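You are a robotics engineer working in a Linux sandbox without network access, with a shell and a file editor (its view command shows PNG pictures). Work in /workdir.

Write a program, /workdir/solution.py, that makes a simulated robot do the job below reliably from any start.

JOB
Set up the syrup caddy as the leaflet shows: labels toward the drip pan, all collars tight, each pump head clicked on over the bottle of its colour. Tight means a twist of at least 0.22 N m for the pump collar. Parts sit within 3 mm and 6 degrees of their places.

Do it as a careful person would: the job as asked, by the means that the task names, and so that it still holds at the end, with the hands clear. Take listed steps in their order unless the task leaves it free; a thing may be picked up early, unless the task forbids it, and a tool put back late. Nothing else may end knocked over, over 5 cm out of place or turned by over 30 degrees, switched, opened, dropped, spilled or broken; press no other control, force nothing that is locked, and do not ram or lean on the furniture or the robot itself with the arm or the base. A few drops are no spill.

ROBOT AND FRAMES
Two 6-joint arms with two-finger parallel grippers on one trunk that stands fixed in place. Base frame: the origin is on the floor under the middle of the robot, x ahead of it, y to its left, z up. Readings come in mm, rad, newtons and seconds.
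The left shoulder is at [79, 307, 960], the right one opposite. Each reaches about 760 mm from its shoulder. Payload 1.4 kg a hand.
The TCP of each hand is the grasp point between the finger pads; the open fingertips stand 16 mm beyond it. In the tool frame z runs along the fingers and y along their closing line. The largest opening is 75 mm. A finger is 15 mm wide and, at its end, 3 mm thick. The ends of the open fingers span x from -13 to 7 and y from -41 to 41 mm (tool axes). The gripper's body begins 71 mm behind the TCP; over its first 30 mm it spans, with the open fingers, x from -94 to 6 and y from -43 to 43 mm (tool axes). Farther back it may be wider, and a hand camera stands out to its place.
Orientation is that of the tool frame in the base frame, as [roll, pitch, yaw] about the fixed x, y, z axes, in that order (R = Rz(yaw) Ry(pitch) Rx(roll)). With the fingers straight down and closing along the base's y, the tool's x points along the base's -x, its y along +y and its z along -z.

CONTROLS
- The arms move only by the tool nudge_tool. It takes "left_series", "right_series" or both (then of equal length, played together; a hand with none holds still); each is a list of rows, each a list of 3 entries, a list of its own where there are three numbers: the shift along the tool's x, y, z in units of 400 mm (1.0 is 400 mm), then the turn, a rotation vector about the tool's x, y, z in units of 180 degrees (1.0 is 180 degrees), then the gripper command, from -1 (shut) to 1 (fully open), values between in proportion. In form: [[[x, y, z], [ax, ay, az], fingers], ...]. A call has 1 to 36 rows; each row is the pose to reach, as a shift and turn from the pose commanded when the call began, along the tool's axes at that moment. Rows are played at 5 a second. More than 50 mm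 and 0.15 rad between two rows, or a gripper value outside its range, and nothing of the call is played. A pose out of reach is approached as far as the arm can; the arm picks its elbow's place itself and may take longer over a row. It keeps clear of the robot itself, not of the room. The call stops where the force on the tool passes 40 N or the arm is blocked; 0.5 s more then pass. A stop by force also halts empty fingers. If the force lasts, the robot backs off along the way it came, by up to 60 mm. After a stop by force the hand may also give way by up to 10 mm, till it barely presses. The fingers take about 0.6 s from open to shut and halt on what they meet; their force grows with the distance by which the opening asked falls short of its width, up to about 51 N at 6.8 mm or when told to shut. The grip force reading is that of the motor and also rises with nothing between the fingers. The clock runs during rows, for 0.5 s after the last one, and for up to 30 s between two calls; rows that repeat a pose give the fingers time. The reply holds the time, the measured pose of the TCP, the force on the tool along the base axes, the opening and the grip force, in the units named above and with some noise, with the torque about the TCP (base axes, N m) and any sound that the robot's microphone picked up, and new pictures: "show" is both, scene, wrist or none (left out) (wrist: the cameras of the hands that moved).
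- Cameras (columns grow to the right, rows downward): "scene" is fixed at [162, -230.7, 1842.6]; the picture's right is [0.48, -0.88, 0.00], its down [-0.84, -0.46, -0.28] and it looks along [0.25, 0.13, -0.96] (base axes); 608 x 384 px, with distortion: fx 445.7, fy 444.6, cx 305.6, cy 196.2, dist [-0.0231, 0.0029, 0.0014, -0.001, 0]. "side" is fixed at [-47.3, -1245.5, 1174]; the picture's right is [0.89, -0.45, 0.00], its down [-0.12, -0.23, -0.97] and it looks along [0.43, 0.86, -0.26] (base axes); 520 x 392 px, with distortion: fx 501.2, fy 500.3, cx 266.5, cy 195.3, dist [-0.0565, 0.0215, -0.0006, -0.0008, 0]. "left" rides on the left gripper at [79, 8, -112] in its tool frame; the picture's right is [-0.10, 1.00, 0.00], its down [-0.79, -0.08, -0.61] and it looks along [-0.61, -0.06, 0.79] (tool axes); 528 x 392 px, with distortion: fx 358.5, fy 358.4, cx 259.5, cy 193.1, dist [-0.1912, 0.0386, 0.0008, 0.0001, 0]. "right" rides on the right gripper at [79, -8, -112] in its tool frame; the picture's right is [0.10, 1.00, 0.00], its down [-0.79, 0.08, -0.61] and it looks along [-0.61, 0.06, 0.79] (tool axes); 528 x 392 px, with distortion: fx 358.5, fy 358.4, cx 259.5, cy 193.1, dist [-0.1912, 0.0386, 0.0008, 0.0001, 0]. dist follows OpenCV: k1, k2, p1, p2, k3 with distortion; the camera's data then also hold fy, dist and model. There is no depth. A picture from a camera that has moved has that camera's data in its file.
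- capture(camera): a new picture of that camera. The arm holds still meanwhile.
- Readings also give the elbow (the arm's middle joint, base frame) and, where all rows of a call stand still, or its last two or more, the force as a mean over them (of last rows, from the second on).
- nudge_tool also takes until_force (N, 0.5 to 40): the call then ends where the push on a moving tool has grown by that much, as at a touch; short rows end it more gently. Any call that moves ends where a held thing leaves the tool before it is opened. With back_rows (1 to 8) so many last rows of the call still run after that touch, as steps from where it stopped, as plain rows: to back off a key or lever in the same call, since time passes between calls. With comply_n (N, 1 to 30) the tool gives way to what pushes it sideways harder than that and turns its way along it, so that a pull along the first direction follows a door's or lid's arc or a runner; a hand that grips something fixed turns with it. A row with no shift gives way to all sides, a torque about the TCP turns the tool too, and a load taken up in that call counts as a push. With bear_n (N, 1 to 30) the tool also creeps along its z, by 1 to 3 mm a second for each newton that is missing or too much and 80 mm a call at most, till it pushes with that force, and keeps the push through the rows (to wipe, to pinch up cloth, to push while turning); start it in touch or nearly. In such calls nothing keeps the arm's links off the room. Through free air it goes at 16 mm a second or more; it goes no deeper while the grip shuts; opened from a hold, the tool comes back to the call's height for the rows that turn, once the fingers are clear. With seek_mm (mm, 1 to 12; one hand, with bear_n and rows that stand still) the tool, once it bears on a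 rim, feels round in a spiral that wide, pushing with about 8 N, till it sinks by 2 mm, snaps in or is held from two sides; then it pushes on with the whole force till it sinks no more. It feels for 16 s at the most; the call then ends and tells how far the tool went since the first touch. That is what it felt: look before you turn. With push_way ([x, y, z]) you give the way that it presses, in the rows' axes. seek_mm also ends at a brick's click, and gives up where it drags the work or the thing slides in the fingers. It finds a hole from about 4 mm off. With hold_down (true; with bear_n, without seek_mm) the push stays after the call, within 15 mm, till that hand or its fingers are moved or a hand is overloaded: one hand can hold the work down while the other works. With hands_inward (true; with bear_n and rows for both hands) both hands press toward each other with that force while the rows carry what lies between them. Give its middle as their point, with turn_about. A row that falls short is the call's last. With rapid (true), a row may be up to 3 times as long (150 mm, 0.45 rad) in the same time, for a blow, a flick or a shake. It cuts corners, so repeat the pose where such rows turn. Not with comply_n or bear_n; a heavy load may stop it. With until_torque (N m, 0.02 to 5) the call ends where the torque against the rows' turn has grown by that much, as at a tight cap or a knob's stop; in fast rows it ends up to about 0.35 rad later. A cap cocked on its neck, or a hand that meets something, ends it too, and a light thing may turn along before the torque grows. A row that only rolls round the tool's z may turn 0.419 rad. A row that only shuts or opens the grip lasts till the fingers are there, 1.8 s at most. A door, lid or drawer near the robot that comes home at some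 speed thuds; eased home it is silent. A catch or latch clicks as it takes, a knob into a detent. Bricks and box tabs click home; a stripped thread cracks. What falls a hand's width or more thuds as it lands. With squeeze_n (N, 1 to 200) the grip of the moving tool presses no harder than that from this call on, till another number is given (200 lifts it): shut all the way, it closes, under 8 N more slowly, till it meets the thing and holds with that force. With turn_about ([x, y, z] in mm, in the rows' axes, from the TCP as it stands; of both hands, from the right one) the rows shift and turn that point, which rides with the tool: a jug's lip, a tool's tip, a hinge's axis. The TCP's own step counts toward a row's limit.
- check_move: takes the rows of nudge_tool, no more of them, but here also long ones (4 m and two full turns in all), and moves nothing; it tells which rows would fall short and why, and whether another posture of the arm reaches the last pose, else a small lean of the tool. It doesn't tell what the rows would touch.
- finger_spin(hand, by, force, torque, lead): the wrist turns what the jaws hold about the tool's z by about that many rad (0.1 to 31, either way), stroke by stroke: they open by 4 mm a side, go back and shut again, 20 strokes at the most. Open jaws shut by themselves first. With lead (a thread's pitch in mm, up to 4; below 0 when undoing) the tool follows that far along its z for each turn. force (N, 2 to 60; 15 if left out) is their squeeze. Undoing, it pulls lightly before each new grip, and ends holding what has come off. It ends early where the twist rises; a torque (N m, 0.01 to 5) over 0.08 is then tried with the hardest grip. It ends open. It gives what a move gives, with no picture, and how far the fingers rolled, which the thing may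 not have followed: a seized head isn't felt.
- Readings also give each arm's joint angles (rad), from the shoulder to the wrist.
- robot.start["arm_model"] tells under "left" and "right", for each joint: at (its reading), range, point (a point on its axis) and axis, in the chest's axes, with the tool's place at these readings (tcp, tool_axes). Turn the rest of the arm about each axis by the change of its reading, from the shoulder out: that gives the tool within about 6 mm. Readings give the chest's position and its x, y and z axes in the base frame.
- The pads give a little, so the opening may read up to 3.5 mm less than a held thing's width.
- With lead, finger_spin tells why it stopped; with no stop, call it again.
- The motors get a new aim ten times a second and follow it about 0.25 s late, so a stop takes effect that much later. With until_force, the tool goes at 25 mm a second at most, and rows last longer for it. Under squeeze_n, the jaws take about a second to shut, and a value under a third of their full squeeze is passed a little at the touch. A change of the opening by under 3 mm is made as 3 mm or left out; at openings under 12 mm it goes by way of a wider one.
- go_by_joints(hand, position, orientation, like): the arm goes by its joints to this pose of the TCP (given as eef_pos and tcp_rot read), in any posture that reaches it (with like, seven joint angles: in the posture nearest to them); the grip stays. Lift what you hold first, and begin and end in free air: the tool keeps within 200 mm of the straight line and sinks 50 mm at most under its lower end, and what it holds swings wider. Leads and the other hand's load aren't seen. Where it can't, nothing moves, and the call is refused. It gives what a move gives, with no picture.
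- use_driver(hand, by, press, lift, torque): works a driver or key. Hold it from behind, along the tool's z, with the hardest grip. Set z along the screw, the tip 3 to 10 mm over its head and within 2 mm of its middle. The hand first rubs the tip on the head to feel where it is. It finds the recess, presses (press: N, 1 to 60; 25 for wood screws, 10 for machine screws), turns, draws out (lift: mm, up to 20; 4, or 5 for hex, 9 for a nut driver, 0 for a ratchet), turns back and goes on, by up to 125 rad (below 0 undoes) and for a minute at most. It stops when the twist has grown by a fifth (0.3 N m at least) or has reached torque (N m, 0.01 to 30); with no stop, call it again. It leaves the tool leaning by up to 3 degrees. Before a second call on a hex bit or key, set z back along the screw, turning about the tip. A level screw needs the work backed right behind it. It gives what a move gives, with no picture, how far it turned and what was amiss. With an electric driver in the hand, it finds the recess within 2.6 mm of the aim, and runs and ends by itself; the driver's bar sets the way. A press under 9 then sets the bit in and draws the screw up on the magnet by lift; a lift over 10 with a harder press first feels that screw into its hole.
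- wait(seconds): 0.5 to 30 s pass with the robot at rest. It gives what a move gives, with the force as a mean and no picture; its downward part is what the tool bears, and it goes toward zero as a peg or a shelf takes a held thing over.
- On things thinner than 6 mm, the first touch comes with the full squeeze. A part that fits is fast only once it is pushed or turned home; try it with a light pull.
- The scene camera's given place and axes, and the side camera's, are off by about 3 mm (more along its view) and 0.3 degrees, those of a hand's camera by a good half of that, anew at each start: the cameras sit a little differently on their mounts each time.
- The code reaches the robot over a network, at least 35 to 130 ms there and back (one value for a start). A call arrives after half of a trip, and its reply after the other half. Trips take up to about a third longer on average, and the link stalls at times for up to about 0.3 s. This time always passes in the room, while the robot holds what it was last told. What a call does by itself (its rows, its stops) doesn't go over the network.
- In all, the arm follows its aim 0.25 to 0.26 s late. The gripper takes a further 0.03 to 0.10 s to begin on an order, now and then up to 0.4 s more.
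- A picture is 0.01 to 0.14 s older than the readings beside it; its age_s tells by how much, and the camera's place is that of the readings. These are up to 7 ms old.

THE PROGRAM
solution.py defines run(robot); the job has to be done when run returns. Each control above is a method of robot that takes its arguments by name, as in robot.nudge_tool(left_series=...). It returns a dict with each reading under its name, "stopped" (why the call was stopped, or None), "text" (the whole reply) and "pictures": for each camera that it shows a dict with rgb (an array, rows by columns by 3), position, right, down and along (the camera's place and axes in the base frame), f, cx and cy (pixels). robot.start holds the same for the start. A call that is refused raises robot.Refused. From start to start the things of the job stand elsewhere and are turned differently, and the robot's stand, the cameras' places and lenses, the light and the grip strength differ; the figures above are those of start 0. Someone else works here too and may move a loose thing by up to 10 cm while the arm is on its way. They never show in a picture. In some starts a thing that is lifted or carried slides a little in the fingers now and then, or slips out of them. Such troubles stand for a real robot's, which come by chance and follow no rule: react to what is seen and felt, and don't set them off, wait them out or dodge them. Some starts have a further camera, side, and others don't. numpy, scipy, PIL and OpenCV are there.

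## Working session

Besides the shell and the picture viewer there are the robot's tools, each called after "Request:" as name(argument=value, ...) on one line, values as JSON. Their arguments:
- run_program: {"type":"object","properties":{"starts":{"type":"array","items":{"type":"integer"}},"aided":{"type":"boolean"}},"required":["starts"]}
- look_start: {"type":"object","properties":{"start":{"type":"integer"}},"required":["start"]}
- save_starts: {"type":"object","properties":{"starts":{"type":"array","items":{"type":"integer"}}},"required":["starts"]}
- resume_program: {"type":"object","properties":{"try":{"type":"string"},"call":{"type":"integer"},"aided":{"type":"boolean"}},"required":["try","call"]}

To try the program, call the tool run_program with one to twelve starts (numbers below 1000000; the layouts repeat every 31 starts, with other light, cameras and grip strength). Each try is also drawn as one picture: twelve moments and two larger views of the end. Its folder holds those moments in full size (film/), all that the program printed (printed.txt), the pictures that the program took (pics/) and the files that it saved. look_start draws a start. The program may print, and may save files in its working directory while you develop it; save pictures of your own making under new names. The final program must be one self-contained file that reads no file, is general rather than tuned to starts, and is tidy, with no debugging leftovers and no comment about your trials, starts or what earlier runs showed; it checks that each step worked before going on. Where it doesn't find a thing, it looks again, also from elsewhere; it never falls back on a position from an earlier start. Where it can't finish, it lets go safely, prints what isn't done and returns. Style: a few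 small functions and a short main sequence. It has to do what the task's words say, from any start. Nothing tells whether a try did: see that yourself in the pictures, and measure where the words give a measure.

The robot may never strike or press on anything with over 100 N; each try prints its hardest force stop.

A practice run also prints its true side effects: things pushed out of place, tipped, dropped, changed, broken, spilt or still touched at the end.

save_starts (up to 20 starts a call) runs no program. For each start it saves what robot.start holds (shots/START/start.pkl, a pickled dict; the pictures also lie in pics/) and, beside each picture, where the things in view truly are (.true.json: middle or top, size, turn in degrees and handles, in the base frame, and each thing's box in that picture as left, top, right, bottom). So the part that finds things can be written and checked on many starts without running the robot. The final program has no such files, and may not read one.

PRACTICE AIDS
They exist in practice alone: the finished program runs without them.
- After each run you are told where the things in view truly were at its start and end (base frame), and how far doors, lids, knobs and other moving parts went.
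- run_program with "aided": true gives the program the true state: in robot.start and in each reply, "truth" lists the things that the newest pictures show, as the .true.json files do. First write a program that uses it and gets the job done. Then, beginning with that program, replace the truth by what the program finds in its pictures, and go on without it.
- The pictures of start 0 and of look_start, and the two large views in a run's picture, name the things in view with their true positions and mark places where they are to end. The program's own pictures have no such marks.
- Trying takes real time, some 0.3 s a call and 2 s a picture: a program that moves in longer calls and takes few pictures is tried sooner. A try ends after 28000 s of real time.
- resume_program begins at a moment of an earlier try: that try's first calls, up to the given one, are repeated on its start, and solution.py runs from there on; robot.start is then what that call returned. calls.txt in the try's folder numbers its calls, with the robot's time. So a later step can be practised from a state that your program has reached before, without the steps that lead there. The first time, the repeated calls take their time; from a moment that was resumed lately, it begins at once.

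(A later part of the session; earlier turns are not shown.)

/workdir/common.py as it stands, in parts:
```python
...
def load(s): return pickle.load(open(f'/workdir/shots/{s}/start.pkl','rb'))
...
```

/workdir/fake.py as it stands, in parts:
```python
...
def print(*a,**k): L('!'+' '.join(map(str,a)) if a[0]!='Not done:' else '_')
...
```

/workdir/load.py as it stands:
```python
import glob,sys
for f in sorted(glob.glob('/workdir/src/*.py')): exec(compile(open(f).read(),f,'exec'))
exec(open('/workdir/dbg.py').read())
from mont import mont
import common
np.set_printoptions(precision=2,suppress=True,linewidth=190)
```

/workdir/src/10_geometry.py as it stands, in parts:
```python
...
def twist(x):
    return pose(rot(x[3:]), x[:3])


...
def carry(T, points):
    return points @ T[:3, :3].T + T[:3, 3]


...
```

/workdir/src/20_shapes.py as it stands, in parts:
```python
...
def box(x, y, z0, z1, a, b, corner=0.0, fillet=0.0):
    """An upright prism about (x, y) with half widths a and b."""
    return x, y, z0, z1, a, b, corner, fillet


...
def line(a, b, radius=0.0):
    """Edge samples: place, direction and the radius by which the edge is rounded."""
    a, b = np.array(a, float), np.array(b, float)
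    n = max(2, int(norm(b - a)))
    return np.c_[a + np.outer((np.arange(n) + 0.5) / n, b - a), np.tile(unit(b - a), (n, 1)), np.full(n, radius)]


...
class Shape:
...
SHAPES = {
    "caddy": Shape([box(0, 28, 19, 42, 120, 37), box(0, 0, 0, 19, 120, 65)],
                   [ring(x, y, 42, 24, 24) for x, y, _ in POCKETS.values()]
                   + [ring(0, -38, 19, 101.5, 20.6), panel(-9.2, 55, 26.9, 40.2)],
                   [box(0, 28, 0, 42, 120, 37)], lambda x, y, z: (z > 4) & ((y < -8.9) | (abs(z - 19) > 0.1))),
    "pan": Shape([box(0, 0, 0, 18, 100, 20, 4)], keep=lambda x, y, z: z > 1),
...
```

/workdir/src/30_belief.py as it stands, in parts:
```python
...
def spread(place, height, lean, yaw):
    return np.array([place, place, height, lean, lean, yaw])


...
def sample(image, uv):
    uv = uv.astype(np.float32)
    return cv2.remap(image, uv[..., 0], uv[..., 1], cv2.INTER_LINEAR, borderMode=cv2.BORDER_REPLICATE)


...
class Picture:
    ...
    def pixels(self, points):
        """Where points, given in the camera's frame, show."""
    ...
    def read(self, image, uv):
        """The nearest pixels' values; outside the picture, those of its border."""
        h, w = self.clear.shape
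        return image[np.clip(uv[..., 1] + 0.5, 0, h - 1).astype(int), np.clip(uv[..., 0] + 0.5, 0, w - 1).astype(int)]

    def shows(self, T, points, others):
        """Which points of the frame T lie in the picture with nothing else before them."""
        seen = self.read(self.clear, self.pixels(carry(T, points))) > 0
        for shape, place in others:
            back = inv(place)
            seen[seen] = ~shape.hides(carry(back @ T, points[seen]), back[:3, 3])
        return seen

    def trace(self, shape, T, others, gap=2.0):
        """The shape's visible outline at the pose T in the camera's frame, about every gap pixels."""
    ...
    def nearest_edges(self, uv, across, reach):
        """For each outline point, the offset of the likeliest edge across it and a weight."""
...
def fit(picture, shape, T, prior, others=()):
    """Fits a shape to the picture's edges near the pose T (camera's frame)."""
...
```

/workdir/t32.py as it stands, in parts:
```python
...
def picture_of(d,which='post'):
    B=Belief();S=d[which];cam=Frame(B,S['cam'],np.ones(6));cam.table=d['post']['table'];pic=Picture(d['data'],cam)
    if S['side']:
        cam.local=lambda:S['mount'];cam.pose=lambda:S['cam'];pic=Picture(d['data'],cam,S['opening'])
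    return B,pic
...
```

```bash
cd /workdir && for s in 0 2 3 4 5 6 8 9 10 12 13; do awk '/== put_head/{f=1} f' runs/019_start$s/say.txt | grep "  bear\|snap\|   h \|lined" | sed -e 's/^\[[0-9]* [0-9]*s\] *//' -e 's/tip\[[^]]*\] lag\[[^]]*\] //' -e 's/ M\[.*//' -e 's/!! nudge_tool None//' | python3 -c "
import sys,re
out=''
for l in sys.stdin:
    l=l.strip();n=re.findall(r'-?\d+\.?\d*',l)
    if l.startswith('lined'): out+='\n$s'
    elif l.startswith('h '): out+=' h%s'%n[2]
    elif l.startswith('bear'): out+=' | b%s (%s %s) z%s F(%s %s %s)'%(n[0],n[1],n[2],n[3],n[7],n[8],n[9])
    else: out+=' SNAP' if 'snap' in l else l
print(out[1:])"; done; sed -n '536,552p' runs/019_start1/calls.txt | cut -c1-220; ls runs/019_start1
```

```text
0 h9.6 h4.7 | b14 (-0. 0.6) z1.6 F(1.5 -0.3 13.8) SNAP | b22 (-0.2 1.7) z-4.4 F(-3.0 -0.6 17.7)
0 h9.4 h6.8 | b14 (0. 0.9) z1.3 F(0.8 0.3 13.9) SNAP | b22 (-0.3 3.5) z-4.3 F(-3.3 0.2 19.6)
0 h8.5 h4.9 | b14 (0.5 -0.6) z1.6 F(0.1 -0.9 13.9) | b22 (0.6 -0.) z-2.9 F(-2.7 -0.2 17.8) SNAP | b30 (0.5 -0.3) z-8.6 F(-5.0 0.1 28.6)
2 h11.3 h6.2 | b14 (0.2 0.6) z3.7 F(1.6 0.2 13.9) SNAP | b22 (-0.2 1.) z-1.6 F(-1.2 -1.0 20.5)
2 h11.5 h10.7 h10.6
2 h10.4 h5.1 | b14 (0.1 -1.3) z2.4 F(0.8 0.2 13.5) SNAP | b22 (0. -1.1) z-2.3 F(-0.9 -0.3 19.5)
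2 h10.7 h6. | b14 (0.1 0.9) z3. F(0.9 -0.1 13.8) SNAP | b22 (0.1 1.2) z-1.9 F(-1.4 -0.4 21.6)
3 h12.2 h10.4 h9.7
3 h10.1 h7.2 | b14 (0.8 -1.3) z2. F(-0.2 -0.6 14.4) | b22 (1.5 -0.9) z-2.5 F(-2.5 0.8 17.0) SNAP | b30 (1.1 -1.1) z-8.2 F(-5.0 2.4 27.9)
3 h9.4 h5.9 | b14 (0.6 -0.2) z2.6 F(1.9 -0.3 14.5) SNAP | b22 (0.4 0.5) z-2.7 F(0.0 -1.5 21.1)
3 h12. h11.3 h10.2
3 h9.4 h4.8 | b14 (0.8 -0.3) z2.6 F(0.5 1.4 13.7) SNAP | b22 (0.9 0.2) z-2.5 F(-0.6 -1.1 20.5)
4 h11.5 h10.9 h10.1
4 h11.9 h10.4 h10.5
4 h10.9 h10. h4.8 | b14 (2. -1.3) z2. F(-0.4 0.8 14.9) SNAP | b22 (1.1 -0.5) z-3.2 F(-2.9 -0.9 20.5)
4 h10.7 h6.5 | b14 (0.2 -0.8) z2.1 F(1.1 0.4 14.2) SNAP | b22 (-0.1 0.1) z-3. F(-2.0 -1.0 20.8)
4 h9.3 h6.7 | b14 (-0.1 0.6) z2.5 F(-0.3 0.4 13.9) SNAP | b22 (-0.3 1.2) z-2.8 F(-2.3 0.1 18.9)
5 h9. h7. | b14 (0.2 -0.7) z1.5 F(0.5 0.5 14.2) SNAP | b22 (-0.1 -0.3) z-4.4 F(-1.7 -1.6 20.2)
5 h10.9 h6.8 | b14 (0.4 0.3) z2. F(1.2 0.1 12.7) SNAP | b22 (-0.1 1.1) z-3.7 F(-2.2 -0.9 19.5)
5 h11.4 h10.3 h9.9
5 h9.1 h5.2 | b14 (0.7 -1.) z3. F(-0.5 0.3 13.7) SNAP | b22 (0.2 0.4) z-3.2 F(-3.6 -0.9 19.6)
6 h9.8 h6.4 | b14 (0.1 -0.2) z1.8 F(1.1 1.0 13.0) SNAP | b22 (0.1 0.5) z-4.5 F(-1.8 -0.9 18.9)
6 h10.5 h6.6 | b14 (-0.8 0.5) z3.2 F(0.0 0.2 13.0) | b22 (-3.1 8.8) z-0.3 F(-2.2 -0.9 20.7) | b30 (-3.6 11.1) z-8.2 F(-5.1 -1.5 26.0) SNAP | b30 (-3.6 11.2) z-12. F(-7.2 -3.4 30.8)
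6 h7.9 | b14 (-0.1 1.6) z1.8 F(0.5 0.2 11.7) SNAP | b22 (-0.6 6.5) z-4.3 F(-3.7 -0.1 18.4)
8 h11. h7. | b14 (0. 0.3) z1.4 F(1.7 0.4 14.4) SNAP | b22 (-0.2 1.) z-5.1 F(-0.5 -0.7 19.6)
8 h9.6 h6.2 | b14 (0.1 0.1) z2. F(1.0 -0.4 14.9) | b22 (-0.1 1.7) z-1.1 F(-1.9 0.0 20.7) SNAP | b30 (-0. 1.3) z-8.5 F(-4.6 -0.3 27.1)
8 h9. h5.4 | b14 (-0.3 0.3) z0.2 F(1.1 0.3 14.6) SNAP | b22 (-0.3 0.9) z-5.8 F(-2.0 1.2 19.6)
9 h9.6 h5.3 | b14 (0.1 -0.) z1.3 F(-1.9 -0.8 11.4) SNAP | b22 (-0.5 0.1) z-3.7 F(-0.6 -1.0 20.3)
9 h9.4 h5.3 | b14 (0.4 -1.4) z2.4 F(0.5 1.0 13.7) SNAP | b22 (0.3 -0.8) z-3.4 F(-1.3 -1.3 20.1)
9 h10.6 h10.5 h9.9
9 h11.3 h10.6 h10.1
9 h10.3 h4.9 | b14 (1.3 -0.3) z1.7 F(1.4 1.3 14.6) SNAP | b22 (1.2 0.2) z-3.3 F(-0.9 0.7 21.3)
10 h9.2 h7.2 | b14 (0.4 0.2) z2.9 F(1.1 -1.2 14.4) SNAP | b22 (0.8 0.6) z-3.3 F(-1.1 1.2 21.2)
10 h11.5 h7.7 | b14 (0.6 -0.2) z3.1 F(0.9 -0.4 12.4) SNAP | b22 (1. 0.4) z-2.7 F(-1.2 0.8 19.3)
10 h13. h11.2 h10.3
10 h12.7 h11.3 h10.3
10 h10.8 h4.8 | b14 (1.8 -1.2) z1.9 F(0.2 -0.1 15.8) SNAP | b22 (1.4 -1.) z-3.5 F(-2.1 -1.4 19.3)
12 h11.8 h9.8 h9.6
12 h11.8 h10.5 h9.5
12 h10.3 h4.9 | b14 (2.1 -0.6) z1.4 F(0.5 0.3 12.8) SNAP | b22 (2. 0.1) z-4.1 F(-1.9 -1.1 20.1)
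12 h12.5 h11.1 h10.1
12 h10.1 h7. | b14 (0.2 0.2) z2.4 F(0.2 -1.2 12.1) SNAP | b22 (0. 0.8) z-3.1 F(-3.6 -0.4 19.4)
12 h11.1 h10.6 h9.5
12 h7.3 | b14 (0.5 -0.5) z2.9 F(0.8 0.5 11.9) SNAP | b22 (-0. 2.1) z-2.8 F(-2.7 -1.9 18.9)
13 h11.5 h10. h9.2
13 h11.3 h10.1 h9.2
13 h11.6 h10.4 h9.4
13 h9.2 h6.6 | b14 (-1.7 0.2) z2.2 F(0.7 -1.0 15.7) SNAP | b22 (-1. -1.4) z-4.7 F(-2.8 -0.4 22.7)
13 h12. h10.3 h9.6
13 h10.2 h7.3 | b14 (0.1 -0.1) z2. F(0.1 0.1 13.6) SNAP | b22 (0.6 -0.7) z-4. F(-1.3 -0.8 20.5)
13 h11.6 h7.2 | b14 (-0.1 -0.3) z2.3 F(0.6 0.6 12.3) | b22 (1.2 -1.6) z-1. F(-1.3 -2.0 19.8) | b30 (1.5 -2.) z-5.4 F(-6.1 -3.8 28.9) SNAP | b30 (3.4 -3.9) z-12. F(-7.0 -3.8 27.5)
536 1064.2 s capture
537 1065.8 s nudge_tool
538 1066.8 s nudge_tool
539 1068.4 s nudge_tool
540 1069.3 s nudge_tool
541 1071.7 s nudge_tool
542 1074.7 s nudge_tool
543 1077.7 s nudge_tool
544 1080.6 s nudge_tool
545 1083.6 s nudge_tool
546 1084.4 s go_by_joints
547 1085.4 s nudge_tool
548 1087.2 s nudge_tool
549 1093.4 s nudge_tool
550 1093.5 s capture
551 1095.7 s nudge_tool
552 1098.0 s nudge_tool
calls.txt
film
film.png
o
pics
printed.txt
say.txt
solution.py
```

```bash
cd /workdir && for s in 6 0 5 13; do echo S$s; awk '/== put_pan/{f=1} /== bring_near/{f=0} f' runs/019_start$s/say.txt | awk '/pick pan/{b=""} {b=b"\n"$0} END{print b}' | cut -c1-170 | sed 's/^\[[0-9]* [0-9]*s\] *//' | tail -n +7; done; grep "    pan" runs/019_start6/say.txt
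```

```text
S6
look pan q=0.87 true[ 475 -158  777] z765 yaw91 tilt7 e-t[-0.3 -8.2 -3.7] dyaw -0.7 | caddy 0.74 rel [-3.7  0.1 12.2 -7.3  0.9  1.2]
lined [-0.2 -3.1 14.2 -8.   0.  -0. ]
f [-0. -0. -2.] [-1.3  0.8  2.3 -7.4  0.1  0.1] tip[ 473.7 -162.9  766.7] lag[-0.7  1.1 -5.9] F[-1.5, 0.6, 1.4] M[0.02, 0.05, 0.07] w39.2
f [-0. -2. -2.] [-6.9 -0.4  3.4 -7.4  0.6 -0.3] tip[ 474.8 -168.5  767.7] lag[ 8.2 -7.5  6.5] F[-2.4, 1.1, -2.0] M[0.04, 0.0, -0.02] w39.2
f [ 0.  2. -2.] [12.9 -0.8  2.6 -7.6 -1.8  0.7] tip[ 475.5 -149.3  767. ] lag[5.3 6.6 0.9] F[0.2, -1.4, -0.3] M[-0.1, 0.1, 0.02] w39.2
f [-2.5  0.  -2. ] [ 4.8  4.3 -0.7 -7.5 -1.1  1.3] tip[ 470.3 -157.1  763.7] lag[-17.2 -10.6  -0.1] F[4.7, 2.1, -2.6] M[0.05, -0.04, 0.06] w39.6
f [-1.5  0.  -3. ] [ 3.9  3.3  0.   0.1 -0.7  0.6] tip[ 472.9 -157.9  764.5] lag[-14.   -7.3 -10.6] F[-2.0, 0.2, 1.7] M[-0.05, -0.13, 0.12] w39.6
h [ 1.6  1.7 -0.   0.1 -0.2  0.4]
fitted [ 1.6  1.7 -0.   0.1 -0.2  0.4] tip[ 474.5 -160.1  764.5] lag[-0.  -7.1 -8.1] F[-1.1, 0.1, 1.5] M[0.0, -0.06, 0.1] w39.6
look pan q=0.92 true[ 474 -152  765] z752 yaw90 tilt2 e-t[  2.8 -11.   -3.5] dyaw -1.2 | caddy 0.83
S0
look pan q=0.92 true[ 492 -209  778] z764 yaw-92 tilt8 e-t[ 1.5 -2.3 -3.2] dyaw -0.7 | caddy 0.65 rel [ 2.  -2.  13.8 -7.4  0.8 -0. ]
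lined [-0.5 -2.  13.1 -7.7  0.1 -0. ]
f [-0. -0. -2.] [-0.2  0.   2.6 -7.5 -0.1  0. ] tip[ 490.7 -211.5  766.2] lag[-4.6  1.7 -8.6] F[0.8, -0.6, 4.3] M[0.01, 0.16, 0.0] w39.7
f [-0.1 -2.  -2. ] [-7.8 -1.6  2.4 -7.7  0.7 -0.3] tip[ 491.9 -218.9  765.9] lag[  0.2 -11.3   3.9] F[4.5, 3.0, -0.9] M[-0.16, 0.09, -0.01] w39.7
f [ 0.1  2.  -2. ] [-2.9 -1.7  1.4 -7.5  0.5 -0.2] tip[ 492.4 -214.1  765. ] lag[ 6.4 21.7  1. ] F[-2.7, -4.2, 0.2] M[0.07, -0.02, 0.16] w39.7
f [-2.5  0.1 -2. ] [-3.7  2.3  0.6 -7.8  0.4 -0.2] tip[ 488.2 -214.8  764.1] lag[-23.8   4.9  -1.8] F[5.9, -0.3, -0.3] M[0.05, 0.0, -0.01] w39.7
f [-1.5  0.1 -3. ] [-4.6  4.  -3.3  0.6  1.  -0.2] tip[ 488.2 -215.5  760.4] lag[-13.    2.2  -7. ] F[-2.1, -0.4, 1.0] M[-0.14, -0.01, 0.04] w39.7
h [-3.7  0.7 -2.5  0.   0.9 -0.1]
fitted [-3.7  0.7 -2.5  0.   0.9 -0.1] tip[ 491.4 -214.8  761.2] lag[8.7 8.7 7.2] F[-1.3, -2.3, -2.8] M[-0.04, 0.02, -0.03] w39.7
look pan q=0.94 true[ 491 -215  761] z752 yaw-92 tilt0 e-t[ 1.4  1.3 -0.6] dyaw -0.6 | caddy 0.87
S5
look pan q=0.84 true[519 -84 775] z763 yaw80 tilt7 e-t[-1.4 -0.  -1.9] dyaw -0.3 | caddy 0.78 rel [-1.3 -0.  12.4 -7.1 -0.6  0.4]
lined [ 0.8 -1.6 14.  -7.9  0.   0.1]
f [-0. -0. -2.] [-1.3  0.1  2.3 -7.6  0.4  0. ] tip[517.9 -81.9 765.8] lag[ 0.4 -4.8 -8.7] F[-0.2, 0.8, 0.7] M[0.11, 0.05, -0.03] w39.6
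f [-0.4 -2.  -2. ] [-2.9 -0.5  2.  -7.6  0.5 -0.1] tip[518.3 -83.5 765.5] lag[ -0.9 -14.9   2.4] F[2.0, 3.8, -0.7] M[-0.04, -0.03, -0.05] w39.6
f [ 0.4  2.  -2. ] [ 1.5  0.4  1.6 -7.   0.   0.1] tip[518.3 -79.2 765.2] lag[ 6.  17.2  1.3] F[-0.8, -3.3, 1.3] M[0.14, 0.03, 0.04] w39.6
f [-2.5  0.5 -2. ] [ 0.1  1.9  1.5 -7.6 -0.2  0.2] tip[516.4 -80.3 765.1] lag[-19.6   1.3  -0.3] F[6.1, 1.0, -1.2] M[-0.01, -0.01, -0.01] w39.6
f [-1.5  0.3 -3. ] [-0.5  3.3 -2.4  0.   0.5  0.4] tip[516.5 -80.7 761.2] lag[-13.4  -2.7 -11.4] F[-5.0, -2.1, 2.1] M[0.17, -0.11, -0.02] w39.6
h [-0.6  0.7 -1.9  0.2  0.5  0.1]
fitted [-0.6  0.7 -1.9  0.2  0.5  0.1] tip[519.  -81.3 761.7] lag[-2.9 -3.3 -9.5] F[-5.2, -1.2, 2.3] M[0.09, -0.13, 0.05] w39.6
look pan q=0.94 true[519 -83 761] z752 yaw80 tilt0 e-t[-0.2  0.3 -1.3] dyaw -0.7 | caddy 0.88
S13
look pan q=0.84 true[ 576 -165  781] z769 yaw-106 tilt8 e-t[-7.3 -1.4 -0.9] dyaw -0.8 | caddy 0.81 rel [-2.3 -0.8 19.   7.4  0.2  0. ]
lined [-1.6  7.9  8.7  9.   0.2  0.1]
f [ 0. -0. -2.] [-1.9  5.   5.5  8.6  0.5 -0.3] tip[ 564.3 -164.5  771. ] lag[ -1.1  -1.  -11.3] F[0.9, -0.6, 3.3] M[0.02, 0.04, 0.02] w39.3
f [ 0.6  1.9 -2. ] [ 2.7  5.9  4.6  8.9 -0.2  0. ] tip[ 564.7 -160.   770.1] lag[ 4.8 13.9 -2.5] F[-1.6, -3.6, 1.2] M[0.19, -0.01, 0.15] w39.3
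f [-0.6 -1.9 -2. ] [-2.9  4.8  2.9  8.5  0.2  0.1] tip[ 564.2 -165.6  768.4] lag[  0.4 -18.3   1.3] F[-0.6, 3.2, 0.4] M[-0.12, 0.04, -0.16] w39.3
f [ 2.4 -0.7 -2. ] [-0.4 -0.9  3.5  8.1  0.   0.1] tip[ 570.2 -164.9  769. ] lag[16.7 -9.4 -1.7] F[-6.6, 0.6, 0.9] M[0.08, -0.02, 0.23] w39.3
f [ 1.4 -0.4 -3. ] [-1.4 -0.7 -0.9  0.6  0.1  0.1] tip[ 568.  -165.3  764.7] lag[ 9.6 -3.1  4.7] F[3.1, 0.3, 1.0] M[0.05, -0.01, -0.05] w39.3
h [-0.8  0.6 -1.7  0.1 -0.  -0. ]
fitted [-0.8  0.6 -1.7  0.1 -0.  -0. ] tip[ 566.9 -164.3  763.9] lag[-2.5 -0.5 -0.1] F[-1.7, -0.3, 0.0] M[0.13, -0.08, 0.05] w39.3
look pan q=0.92 true[ 575 -163  761] z752 yaw-106 tilt0 e-t[-7.1 -0.6 -1.4] dyaw -0.8 | caddy 0.85
[3 5s]      pan q=0.42 true[ 362 -113  749] z740 yaw66 tilt0 e-t[ 4.  -3.2 -0. ] dyaw -4.1
[14 30s]      pan q=0.83 true[ 362 -113  749] z740 yaw66 tilt0 e-t[-1.1 -1.5  0. ] dyaw -3.2
[579 1116s]      pan q=- true[ 409 -153  765] z752 yaw91 tilt2 e-t[ 0.8 -8.2 -2.7] dyaw -1.3
```

```bash
cd /workdir && awk '/== put_pan/{f=1} /== bring_near/{f=0} f' runs/019_start6/say.txt | cut -c1-170 | head -8; for s in 0 1 2 3 4 5 6 8 9 10 12 13; do echo -n "$s: "; awk '/== put_pan/{f=1} /== put_bottle/{f=0} f' runs/019_start$s/say.txt | grep "look pan" | sed 's/.*e-t\(\[[^]]*\]\).*/\1/' | tr '\n' ' '; echo; done; ls runs/019_start6/o | head -24 | tr '\n' ' '
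```

```text
[14 30s] == put_pan real 39 cpu 8
[14 30s] pick pan right tilt 15 cost 2.63 to [ 476. -162.  752.]
[17 34s]   look pan q=0.84 true[ 362 -113  749] z740 yaw66 tilt0 e-t[-1.  -2.1 -0. ] dyaw -2.7 | caddy 0.64
[19 36s]   look pan q=0.70 true[ 362 -113  749] z740 yaw66 tilt0 e-t[-1.  -2.4 -0. ] dyaw -2.5 | caddy 0.59
[20 38s]   reached miss [-0.2 -0.6 -1.6]
[22 42s]   picked w 39.20
[25 47s]   look pan q=0.87 true[ 475 -158  777] z765 yaw91 tilt7 e-t[-0.3 -8.2 -3.7] dyaw -0.7 | caddy 0.74 rel [-3.7  0.1 12.2 -7.3  0.9  1.2]
[28 51s]   lined [-0.2 -3.1 14.2 -8.   0.  -0. ]
0: [-0.5  0.8 -0.2] [-0.7  0.6 -0.2] [ 1.5 -2.3 -3.2] [ 1.4  1.3 -0.6] 
1: [ 1.2  2.2 -0.2] [ 1.1  2.3 -0.2] [ 0.5  2.5 -1.3] [ 0.8  3.1 -0. ] [ 0.7  3.1 -0.1] [ 0.7  2.9 -0.2] [ 0.   4.1 -2.4] [-0.1  4.  -2.4] [ 1.5  3.2 -0.9] 
2: [ 6.6  6.6 -0.5] [ 7.1  7.  -0.6] [7.1 6.4 2.1] [7.9 8.7 1.2] 
3: [4.3 3.3 0.2] [4.1 3.5 0.1] [ 2.   5.  -0.1] [ 2.7  7.4 -0.3] 
4: [ 5.2  0.9 -0.1] [ 5.2  1.  -0.1] [ 8.1  2.4 -3.1] [ 7.3  1.3 -1.3] 
5: [-0.4  0.1 -0.2] [-0.4  0.2 -0.3] [-1.4 -0.  -1.9] [-0.2  0.3 -1.3] 
6: [-1.  -2.1 -0. ] [-1.  -2.4 -0. ] [-0.3 -8.2 -3.7] [  2.8 -11.   -3.5] 
8: [-0.9  1.6 -0.4] [-1.1  1.6 -0.5] [-2.9  0.9 -2.3] [-2.1  2.3 -1. ] 
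9: [ 4.  -6.5 -0.3] [ 4.2 -6.7 -0.3] [ 4.4 -7.6 -0.6] [ 4.6 -7.1 -0.7] 
10: [ 0.1  1.2 -0.2] [ 0.3  1.5 -0.2] [ 0.7  2.4 -2. ] [0.3 1.7 0.2] 
12: [ 1.8 -4.2  0.2] [ 2.  -4.4  0.2] [-1.4  2.3 -2.1] [-1.  -0.  -0.9] 
13: [-9.3  0.3 -0.1] [-9.3  0.2 -0.1] [-7.3 -1.4 -0.9] [-7.1 -0.6 -1.4] 
0003.jpg 0003.pkl 0005.jpg 0005.pkl 0007.jpg 0007.pkl 0010.jpg 0010.pkl 0012.jpg 0012.pkl 0014.jpg 0014.pkl 0017.jpg 0017.pkl 0019.jpg 0019.pkl 0025.jpg 0025.pkl 0038.jpg 0038.pkl 0040.jpg 0040.pkl 0042.jpg 0042.pkl 
```

```bash
cd /workdir && python3 - <<'E'
import cv2,numpy as np,pickle
ims=[]
for n in (17,19,25,38):
    d=pickle.load(open('runs/019_start6/o/%04d.pkl'%n,'rb'))
    ims.append(cv2.resize(cv2.imread('runs/019_start6/o/%04d.jpg'%n),None,fx=.8,fy=.8,interpolation=cv2.INTER_AREA))
cv2.imwrite('view/a.png',np.vstack([np.hstack(ims[:2]),np.hstack(ims[2:])]))
E
```

```text
(no output)
```

View /workdir/view/a.png

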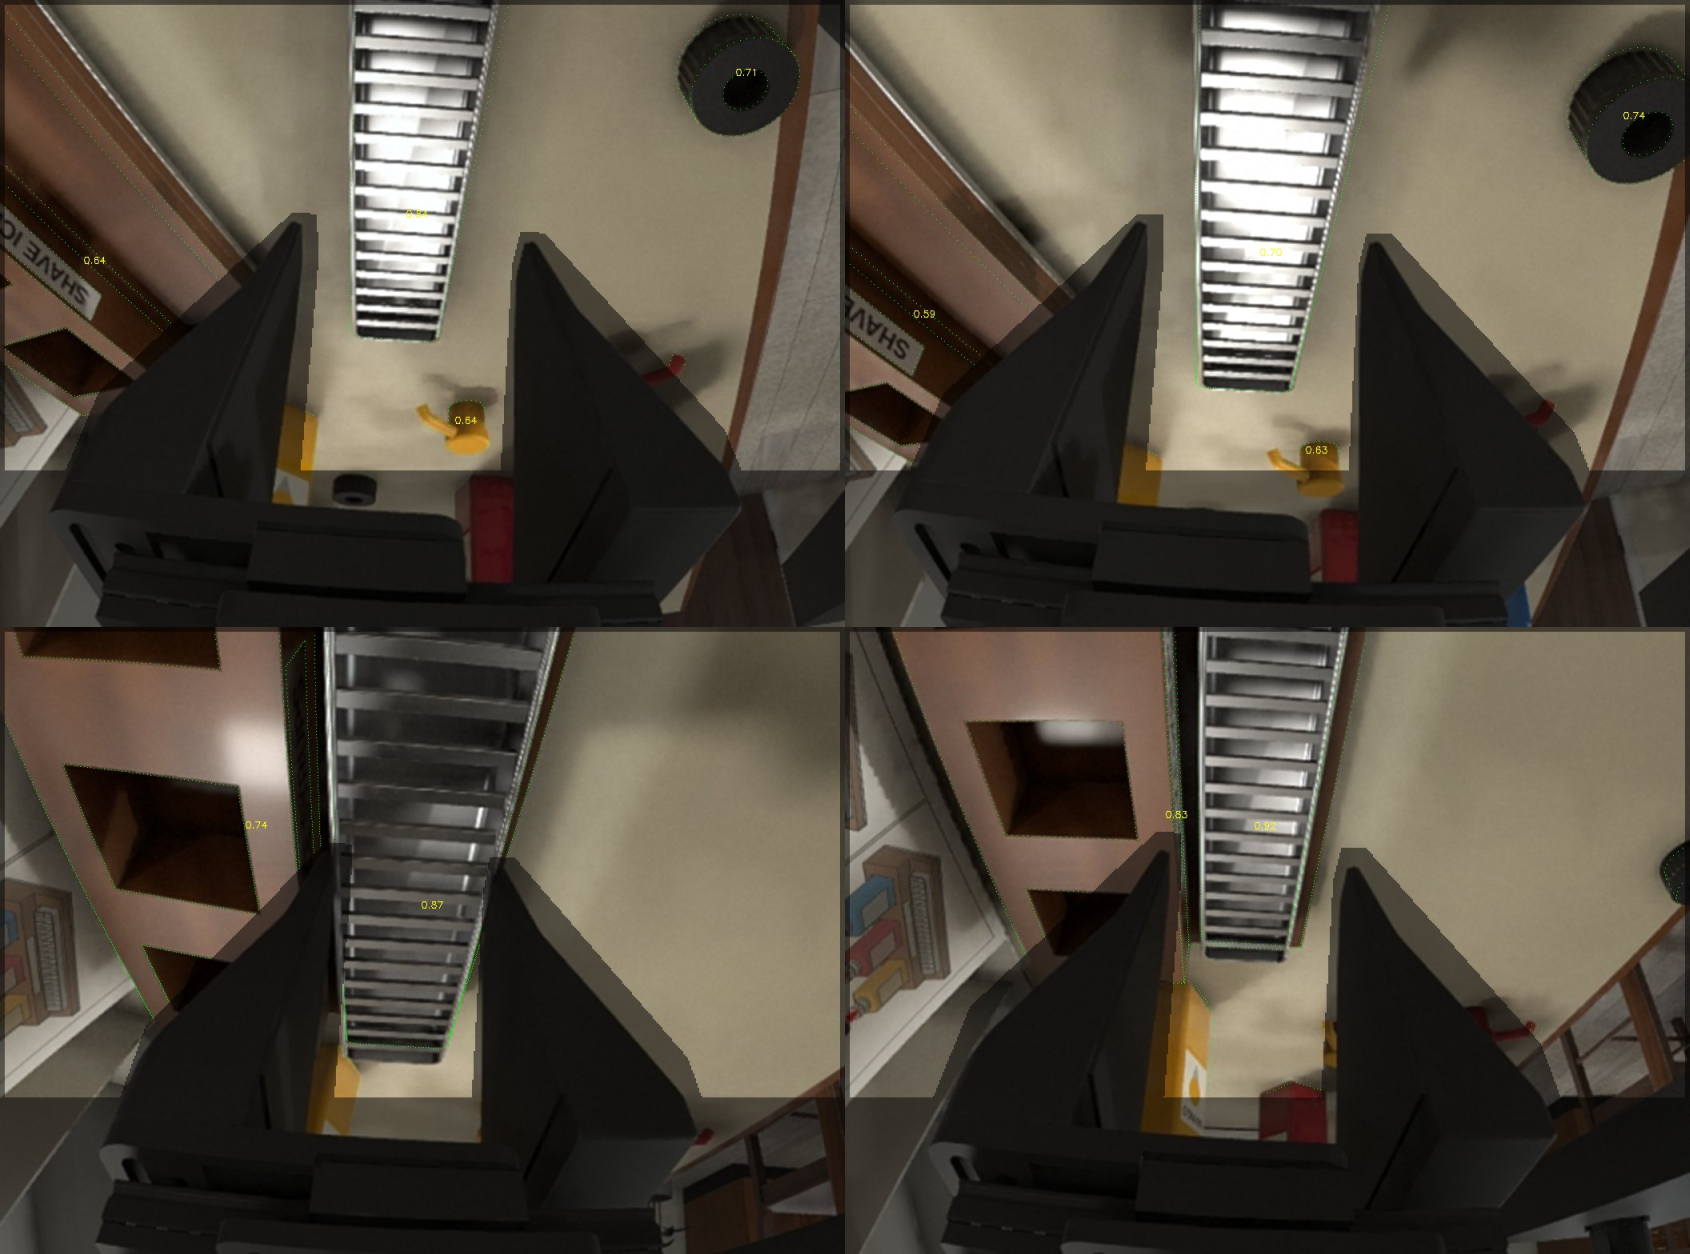

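```bash
cd /workdir && cat > t37.py <<'E'
exec(open('/workdir/t32.py').read().split("class C")[0])
rows=[]
for f in sorted(glob.glob('runs/019_start*/o/00[0-3]*.pkl')+glob.glob('runs/018_start*/o/*.pkl')):
    d=pickle.load(open(f,'rb'));S=d['post']
    if not S['side']: continue
    p=[t for t in S['things'] if t[0]=='pan']
    if not p or (p[0][4] or 0)<.6 or p[0][3]: continue
    B,pic=picture_of(d);T=inv(S['cam'])@p[0][2]
    ends=pic.shows(T,np.array([[-102,0,18.],[102,0,18]]),())
    if not ends.all(): continue
    r=fit(pic,SHAPES['pan'],T,np.diag(spread(3,.5,.003,.03)**2));T=T@twist(r.twist)
    X,Y=np.meshgrid(np.arange(-110,110,1/6),np.arange(-25,25,1/3))
    P=np.stack([X,Y,0*X+18],-1)
    rows.append((norm(T[:3,3]),sample(pic.data['rgb'],pic.pixels(carry(T,P)))[...,::-1],f,inv(T)[:3,3]))
rows.sort(key=lambda v:v[0]);print([(int(r[0]),r[3].astype(int).tolist()) for r in rows[:8]],len(rows))
im=np.vstack([r[1] for r in rows[:8]]).copy()
for x in range(-100,101,10): cv2.line(im,(int((x+110)*6),0),(int((x+110)*6),len(im)),(0,0,255) if x%100==0 else (0,200,0),1) if x%50==0 else cv2.line(im,(int((x+110)*6),0),(int((x+110)*6),10),(0,255,0),1)
cv2.imwrite('view/a.png',im)
E
python3 t37.py
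```

```text
[(329, [-124, 182, 244]), (355, [-34, 239, 260]), (357, [204, 139, 258]), (359, [206, 140, 258]), (359, [204, 140, 260]), (365, [206, 149, 261]), (372, [319, 33, 189]), (374, [320, 32, 190])] 17
```

View /workdir/view/a.png

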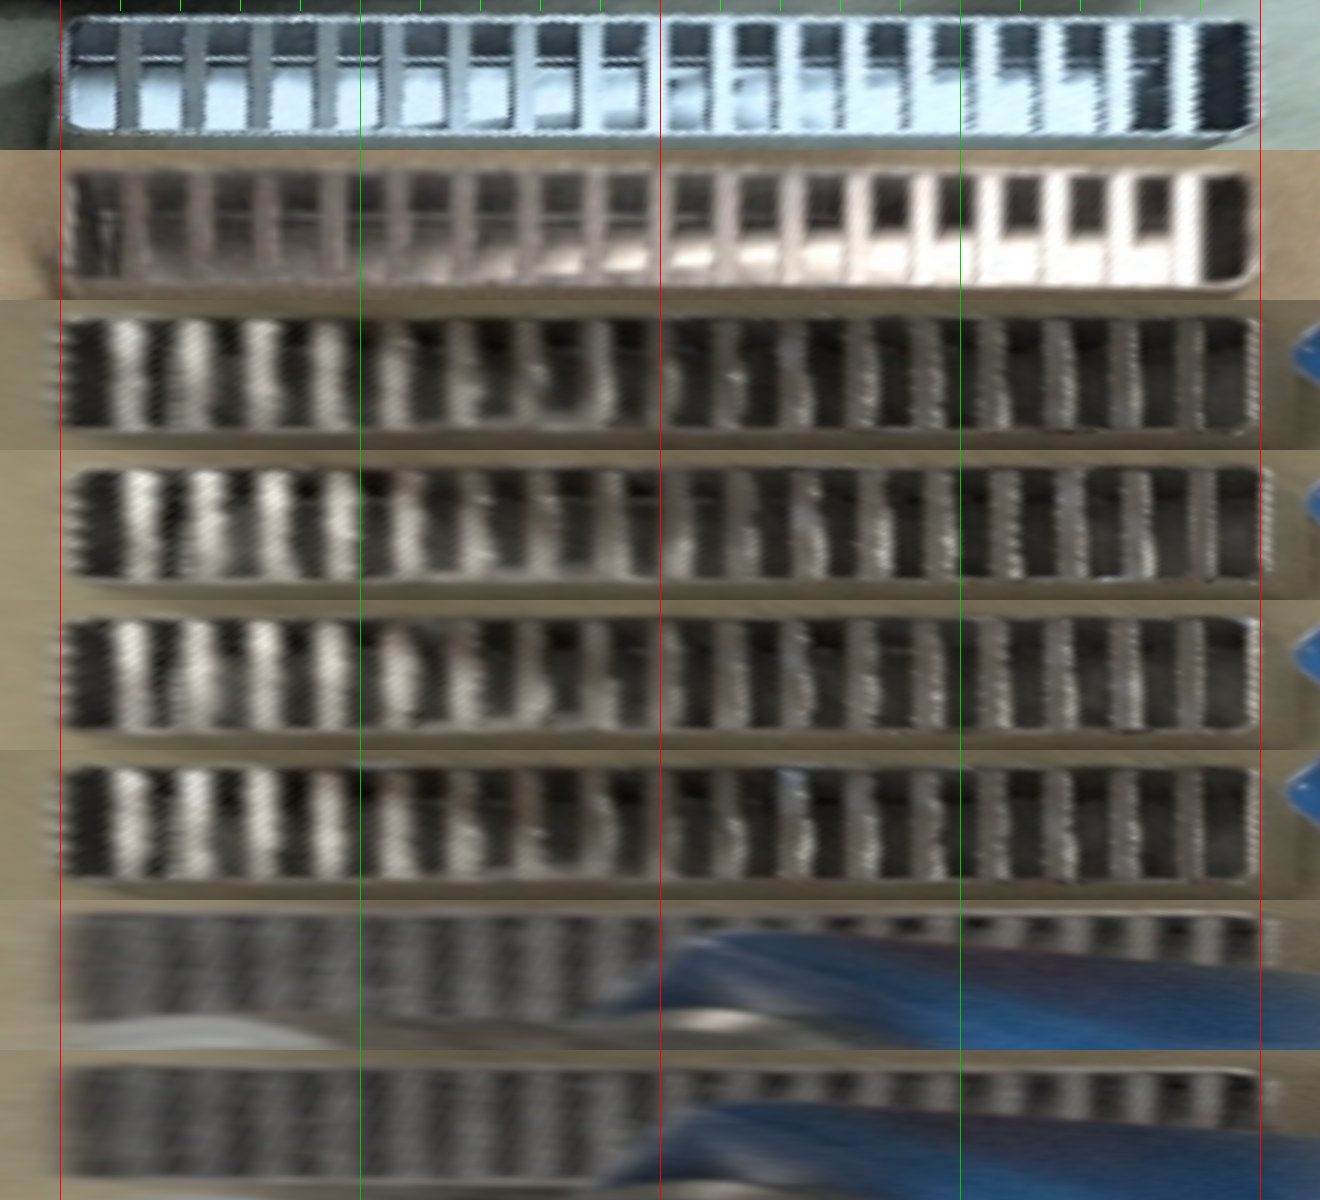

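```bash
cd /workdir && cat > t38.py <<'E'
exec(open('/workdir/t32.py').read().split("class C")[0])
def mk(p):
    L,W,c,pitch,bw,bz=p
    return Shape([box(0,0,0,18,L,W,c)],[line((k*pitch+s*bw,-16,bz),(k*pitch+s*bw,16,bz)) for k in range(-8,9) for s in(-1,1)],keep=lambda x,y,z:z>1)
D=[]
for f in sorted(glob.glob('runs/019_start*/o/00[0-3]*.pkl')):
    d=pickle.load(open(f,'rb'));S=d['post']
    if not S['side']: continue
    p=[t for t in S['things'] if t[0]=='pan']
    if not p or (p[0][4] or 0)<.6: continue
    T=inv(S['cam'])@p[0][2]
    if norm(T[:3,3])>330 or 'start6' in f and int(f[-8:-4])>20: continue
    B,pic=picture_of(d);D.append([pic,T,[(SHAPES[t[0]],inv(S['cam'])@t[2]) for t in S['things'] if t[0]!='pan'],f])
D=D[::2];print(len(D))
def score(p,keep=False):
    sh=mk(p);out=[]
    for e in D:
        pic,T,oth,f=e;r=fit(pic,sh,T,np.diag((spread(1.5,1,.01,.02) if keep else spread(.4,.4,.003,.003))**2),oth);P=T@twist(r.twist)
        if keep: e[1]=P
        uv,ac,_,_=pic.trace(sh,P,oth);o,w=pic.nearest_edges(uv,ac,1.5);out.append((np.mean(w*np.exp(-(o/.6)**2)),r.agreement))
    return np.mean(out,0)
p=np.array([100,20,4,11,1.6,17.5]);best=score(p,True);print(best)
for it,scale in enumerate((1,.5,.25)):
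    for i,st in enumerate([.6,.4,1.5,.06,.3,.8]):
        for sg in (1,-1):
            while True:
                q=p.copy();q[i]+=sg*st*scale;s=score(q)
                if s[0]>best[0]: p,best=q,s
                else: break
    best=score(p,True);print(p,best*100,flush=True)
E
time python3 t38.py
```

```text
27
[0.53 0.86]
[100.6  20.    7.   11.    1.6  17.5] [54.74 85.11]
[100.3   20.     6.25  11.     1.6   17.5 ] [55.63 85.26]
[100.3   20.     6.25  11.     1.6   17.5 ] [56.12 85.17]
real	0m55.738s
user	1m47.788s
sys	0m0.255s
```

```bash
cd /workdir && awk '/== put_bottle 2/{f=1} /== put_pump 0/{f=0} f' runs/019_start5/say.txt | sed 's/^\[\([0-9]*\) [0-9]*s\] */\1 /' | cut -c1-175 | grep -v "^[0-9]* f " | head -52; echo; grep -B6 -A4 "out of reach" runs/019_start2/say.txt | cut -c1-330 | head -24
```

```text
180 == put_bottle 2 real 471 cpu 23
183 look red bottle q=- true[ 427 -105  815] z752 yaw-98 tilt0 e-t[-0.4  0.1 -0.6] dyaw 0.2 | caddy None [ 3.1 -0.6 -4.3 -0.4]
187 look red bottle q=0.31 true[ 427 -105  815] z752 yaw-98 tilt0 e-t[-0.4  0.  -0.6] dyaw 0.2 | caddy 0.58 [ 3.1 -0.6 -4.3 -0.4]
187 front 2 [ 0.  -0.8  0.8 -0.8] label yaw -104.13 blue bottle q=0.69 true[488 216 803] z740 yaw-104 tilt0 e-t[-0.3  1.1 -0.1] dyaw -0.1
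187 pick blue bottle left tilt 20 cost 3.23 to [420.  68. 740.]
190 look blue bottle q=0.79 true[488 216 803] z740 yaw-104 tilt0 e-t[-0.3  1.2 -0.1] dyaw -0.2 | caddy None [ 0.  -0.8  1.4 -0.8]
192 look blue bottle q=0.73 true[488 216 803] z740 yaw-104 tilt0 e-t[-0.2  1.2 -0.1] dyaw -0.2 | caddy None [ 0.  -0.8  2.  -0.8]
193 reached miss [-1.3 -0.4  0.2]
195 picked w 43.90
197 look blue bottle q=0.48 true[418  68 823] z760 yaw-90 tilt0 e-t[ 1.8  0.9 -1.6] dyaw -1.2 | caddy 0.65 [ 0.  -0.8  2.6 -0.8]
203 look blue bottle q=0.79 true[416  68 803] z740 yaw-90 tilt0 e-t[ 0.3  0.8 -0.2] dyaw 0.4 | caddy 0.67 [ 0.  -0.8  3.2 -0.8]
203 pick blue bottle right tilt 25 cost 1.29 to [ 416. -183.  752.]
207 look blue bottle q=0.80 true[416  68 803] z740 yaw-90 tilt0 e-t[ 0.4  0.7 -0.2] dyaw 0.4 | caddy 0.72 [ 0.  -0.8  3.8 -0.8]
209 look blue bottle q=0.66 true[416  68 803] z740 yaw-90 tilt0 e-t[ 0.4  0.7 -0.2] dyaw 0.4 | caddy 0.76 [ 0.  -0.8  4.5 -0.8]
210 reached miss [-1.2 -0.1 -1.5]
212 picked w 43.90
215 look blue bottle q=0.51 true[ 417 -183  857] z794 yaw-98 tilt0 e-t[ 4.  -0.1 -1.9] dyaw -0.9 | caddy 0.68 rel [ 0.2 -4.8 39.9  0.2  0.1 -0.8] [ 0.  -0.8  5.2 -0.8]
220 lined [-0.5  0.2 34.5 -0.2  0.   0. ]
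221 h [ 0.1  0.3 28.1  0.1 -0.  -0. ]
222 h [-0.3  0.4 27.5  0.   0.   0. ]
225 look blue bottle q=0.51 true[ 413 -182  858] z795 yaw-97 tilt0 e-t[ 3.5 -0.1 -1.9] dyaw -1.0 | caddy 0.67 rel [ 0.8 -0.7 40.9 -0.2 -0.1  0.1] [ 0.  -0.8  6.  -0.8]
230 lined [ 0.7 -0.4 34.7 -0.1 -0.   0. ]
231 h [-0.3  0.  27.9  0.2  0.1 -0.1]
232 h [-0.7  0.4 27.2  0.3  0.2  0.1]
235 look blue bottle q=0.49 true[ 414 -181  856] z792 yaw-97 tilt0 e-t[ 4.1 -0.1 -2. ] dyaw -1.2 | caddy 0.67 rel [ 1.8 -1.7 38.8  0.2  0.1 -0.1] [ 0.  -0.8  6.7 -0.8]
240 lined [ 0.2  0.9 33.4  0.2  0.2  0.1]
241 h [ 0.7  1.6 27.7  0.2  0.1 -0.1]
242 h [ 0.8  1.5 27.3  0.2  0.2  0.2]
245 look blue bottle q=0.51 true[ 412 -183  855] z792 yaw-97 tilt0 e-t[ 4.3 -0.1 -1.6] dyaw -1.1 | caddy 0.68 rel [-0.3 -0.7 38.2 -0.2 -0.  -0. ] [ 0.  -0.8  7.5 -0.8]
249 lined [-2.  -0.3 33.6 -0.   0.1 -0.1]
250 h [-1.9  0.4 27.8  0.1  0.1  0.1]
251 h [-2.3  0.7 27.3  0.1  0.1  0. ]
254 look blue bottle q=0.50 true[ 410 -184  856] z793 yaw-97 tilt0 e-t[ 3.7  0.2 -1.5] dyaw -1.0 | caddy 0.69 rel [-1.5  2.2 39.2  0.1  0.1  0.1] [ 0.  -0.8  8.2 -0.8]
258 lined [ 1.4  1.  35.7 -0.2 -0.4 -0. ]
259 h [-0.1  2.  27.9 -0.1 -0.1 -0.1]
260 h [-0.8  2.4 27.4  0.1  0.1  0.3]
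263 look blue bottle q=0.50 true[ 416 -185  857] z794 yaw-98 tilt0 e-t[ 3.9  0.1 -1.9] dyaw -0.6 | caddy 0.71 rel [-1.6 -4.5 39.9 -0.2 -0.  -0.5] [ 0.  -0.8  9.  -0.8]
268 lined [ 0.2 -2.9 34.4 -0.2 -0.1 -0. ]
269 h [ 0.8 -1.9 28.1 -0.1  0.   0.1]
270 h [ 0.6 -1.2 27.3  0.1 -0.3  0.1]
271 XX the blue bottle does not go in
272 h [ 1.1 -2.1 28.   0.  -0.4  0.1]
275 look blue bottle q=0.49 true[ 536 -175  825] z762 yaw-89 tilt0 e-t[ 4.8  1.6 -1.5] dyaw -0.9 | caddy None [ 0.  -0.8  9.7 -0.8]
281 look blue bottle q=0.77 true[ 534 -171  803] z740 yaw-89 tilt0 e-t[ 2.2  0.3 -0.2] dyaw 0.4 | caddy None [ 0.  -0.8 10.3 -0.8]
281 front 2 [ 0.  -0.8 10.3 -0.8] label yaw -88.61 blue bottle q=0.77 true[ 534 -171  803] z740 yaw-89 tilt0 e-t[ 2.2  0.3 -0.2] dyaw 0.4
281 pick blue bottle right tilt 20 cost 1.07 to [ 417. -183.  752.]
284 look blue bottle q=0.79 true[ 534 -171  803] z740 yaw-89 tilt0 e-t[ 2.   0.7 -0.2] dyaw 0.5 | caddy None [ 0.  -0.8 10.9 -0.8]
286 look blue bottle q=0.71 true[ 534 -171  803] z740 yaw-89 tilt0 e-t[ 2.   0.8 -0.2] dyaw 0.5 | caddy None [ 0.  -0.8 11.5 -0.8]
289 reached miss [0.4 0.3 0.8]
291 picked w 43.90
294 look blue bottle q=0.53 true[ 411 -183  852] z789 yaw-98 tilt0 e-t[ 4.6  0.4 -2.1] dyaw -0.3 | caddy 0.67 rel [-0.8  1.8 34.6  0.6  0.6 -0.3] [ 0.  -0.8 12.2 -0.8]
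299 lined [ 0.  -0.2 33.9 -0.  -0.  -0.1]

[130 214s]    h [ 0.3 -0.3  0.6 -0.2 -0.1  0. ]
[130 214s]   fitted [ 0.3 -0.3  0.6 -0.2 -0.1  0. ] tip[ 457.2 -124.9  820.1] lag[ 1.  -2.5 -5.3] F[0.2, 0.8, 1.6] M[0.02, 0.07, -0.03] w44.2
[134 218s]   look red bottle q=0.55 true[ 447 -130  815] z752 yaw-85 tilt0 e-t[ 9.7  6.3 -0.4] dyaw 1.2 | caddy None [ 0.   0.  -1.6  3.7]
[134 218s] == put_bottle 2 real 310 cpu 18
[137 225s]   look red bottle q=- true[ 447 -130  815] z752 yaw-85 tilt0 e-t[ 9.6  6.5 -0.4] dyaw 1.2 | caddy 0.55 [ 0.   0.  -1.6  3.7]
[139 230s]   look red bottle q=0.48 true[ 447 -130  815] z752 yaw-85 tilt0 e-t[ 9.3  6.4 -0.4] dyaw 1.2 | caddy 0.51 [ 0.   0.  -1.6  3.8]
[141 236s] !! nudge_tool None ['right hand out of reach, approached as far as the arm can: row 3 (row 3: joint 4 at its end (1 is at the shoulder); short by 31.0 mm and 0.017 rad)']
[142 237s] XX the arm fell short
[143 238s] !! nudge_tool None ['right hand out of reach, approached as far as the arm can: row 1 (row 1: joint 4 at its end (1 is at the shoulder); short by 13.0 mm and 0.0 rad)']
[144 239s] XX the arm fell short
[146 245s]   look red bottle q=- true[ 447 -130  815] z752 yaw-85 tilt0 e-t[ 9.6  6.3 -0.4] dyaw 1.3 | caddy None [ 0.   0.  -1.6  3.8]
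[146 245s] front 1 [-0.8  0.  -0.8 -0.8] label yaw 109.08 blue bottle q=0.71 true[343 218 803] z740 yaw108 tilt0 e-t[5.5 6.3 0.4] dyaw 1.1
[146 245s] pick blue bottle left tilt 15 cost 3.11 to [340. 152. 740.]
[147 252s] !! nudge_tool None ['right hand out of reach, approached as far as the arm can: row 22 (row 22: joint 4 at its end (1 is at the shoulder); short by 5.0 mm and 0.017 rad)']
[148 252s] XX the arm fell short
[148 252s] front 1 [-0.8  0.  -0.8 -0.8] label yaw 109.08 blue bottle q=0.71 true[343 218 803] z740 yaw108 tilt0 e-t[5.5 6.3 0.4] dyaw 1.1
[148 252s] pick blue bottle left tilt 15 cost 3.11 to [340. 152. 740.]
[152 261s]   look blue bottle q=0.76 true[343 218 803] z740 yaw108 tilt0 e-t[5.5 6.2 0.4] dyaw 1.1 | caddy None [-0.8  0.  -0.8 -1.3]
```

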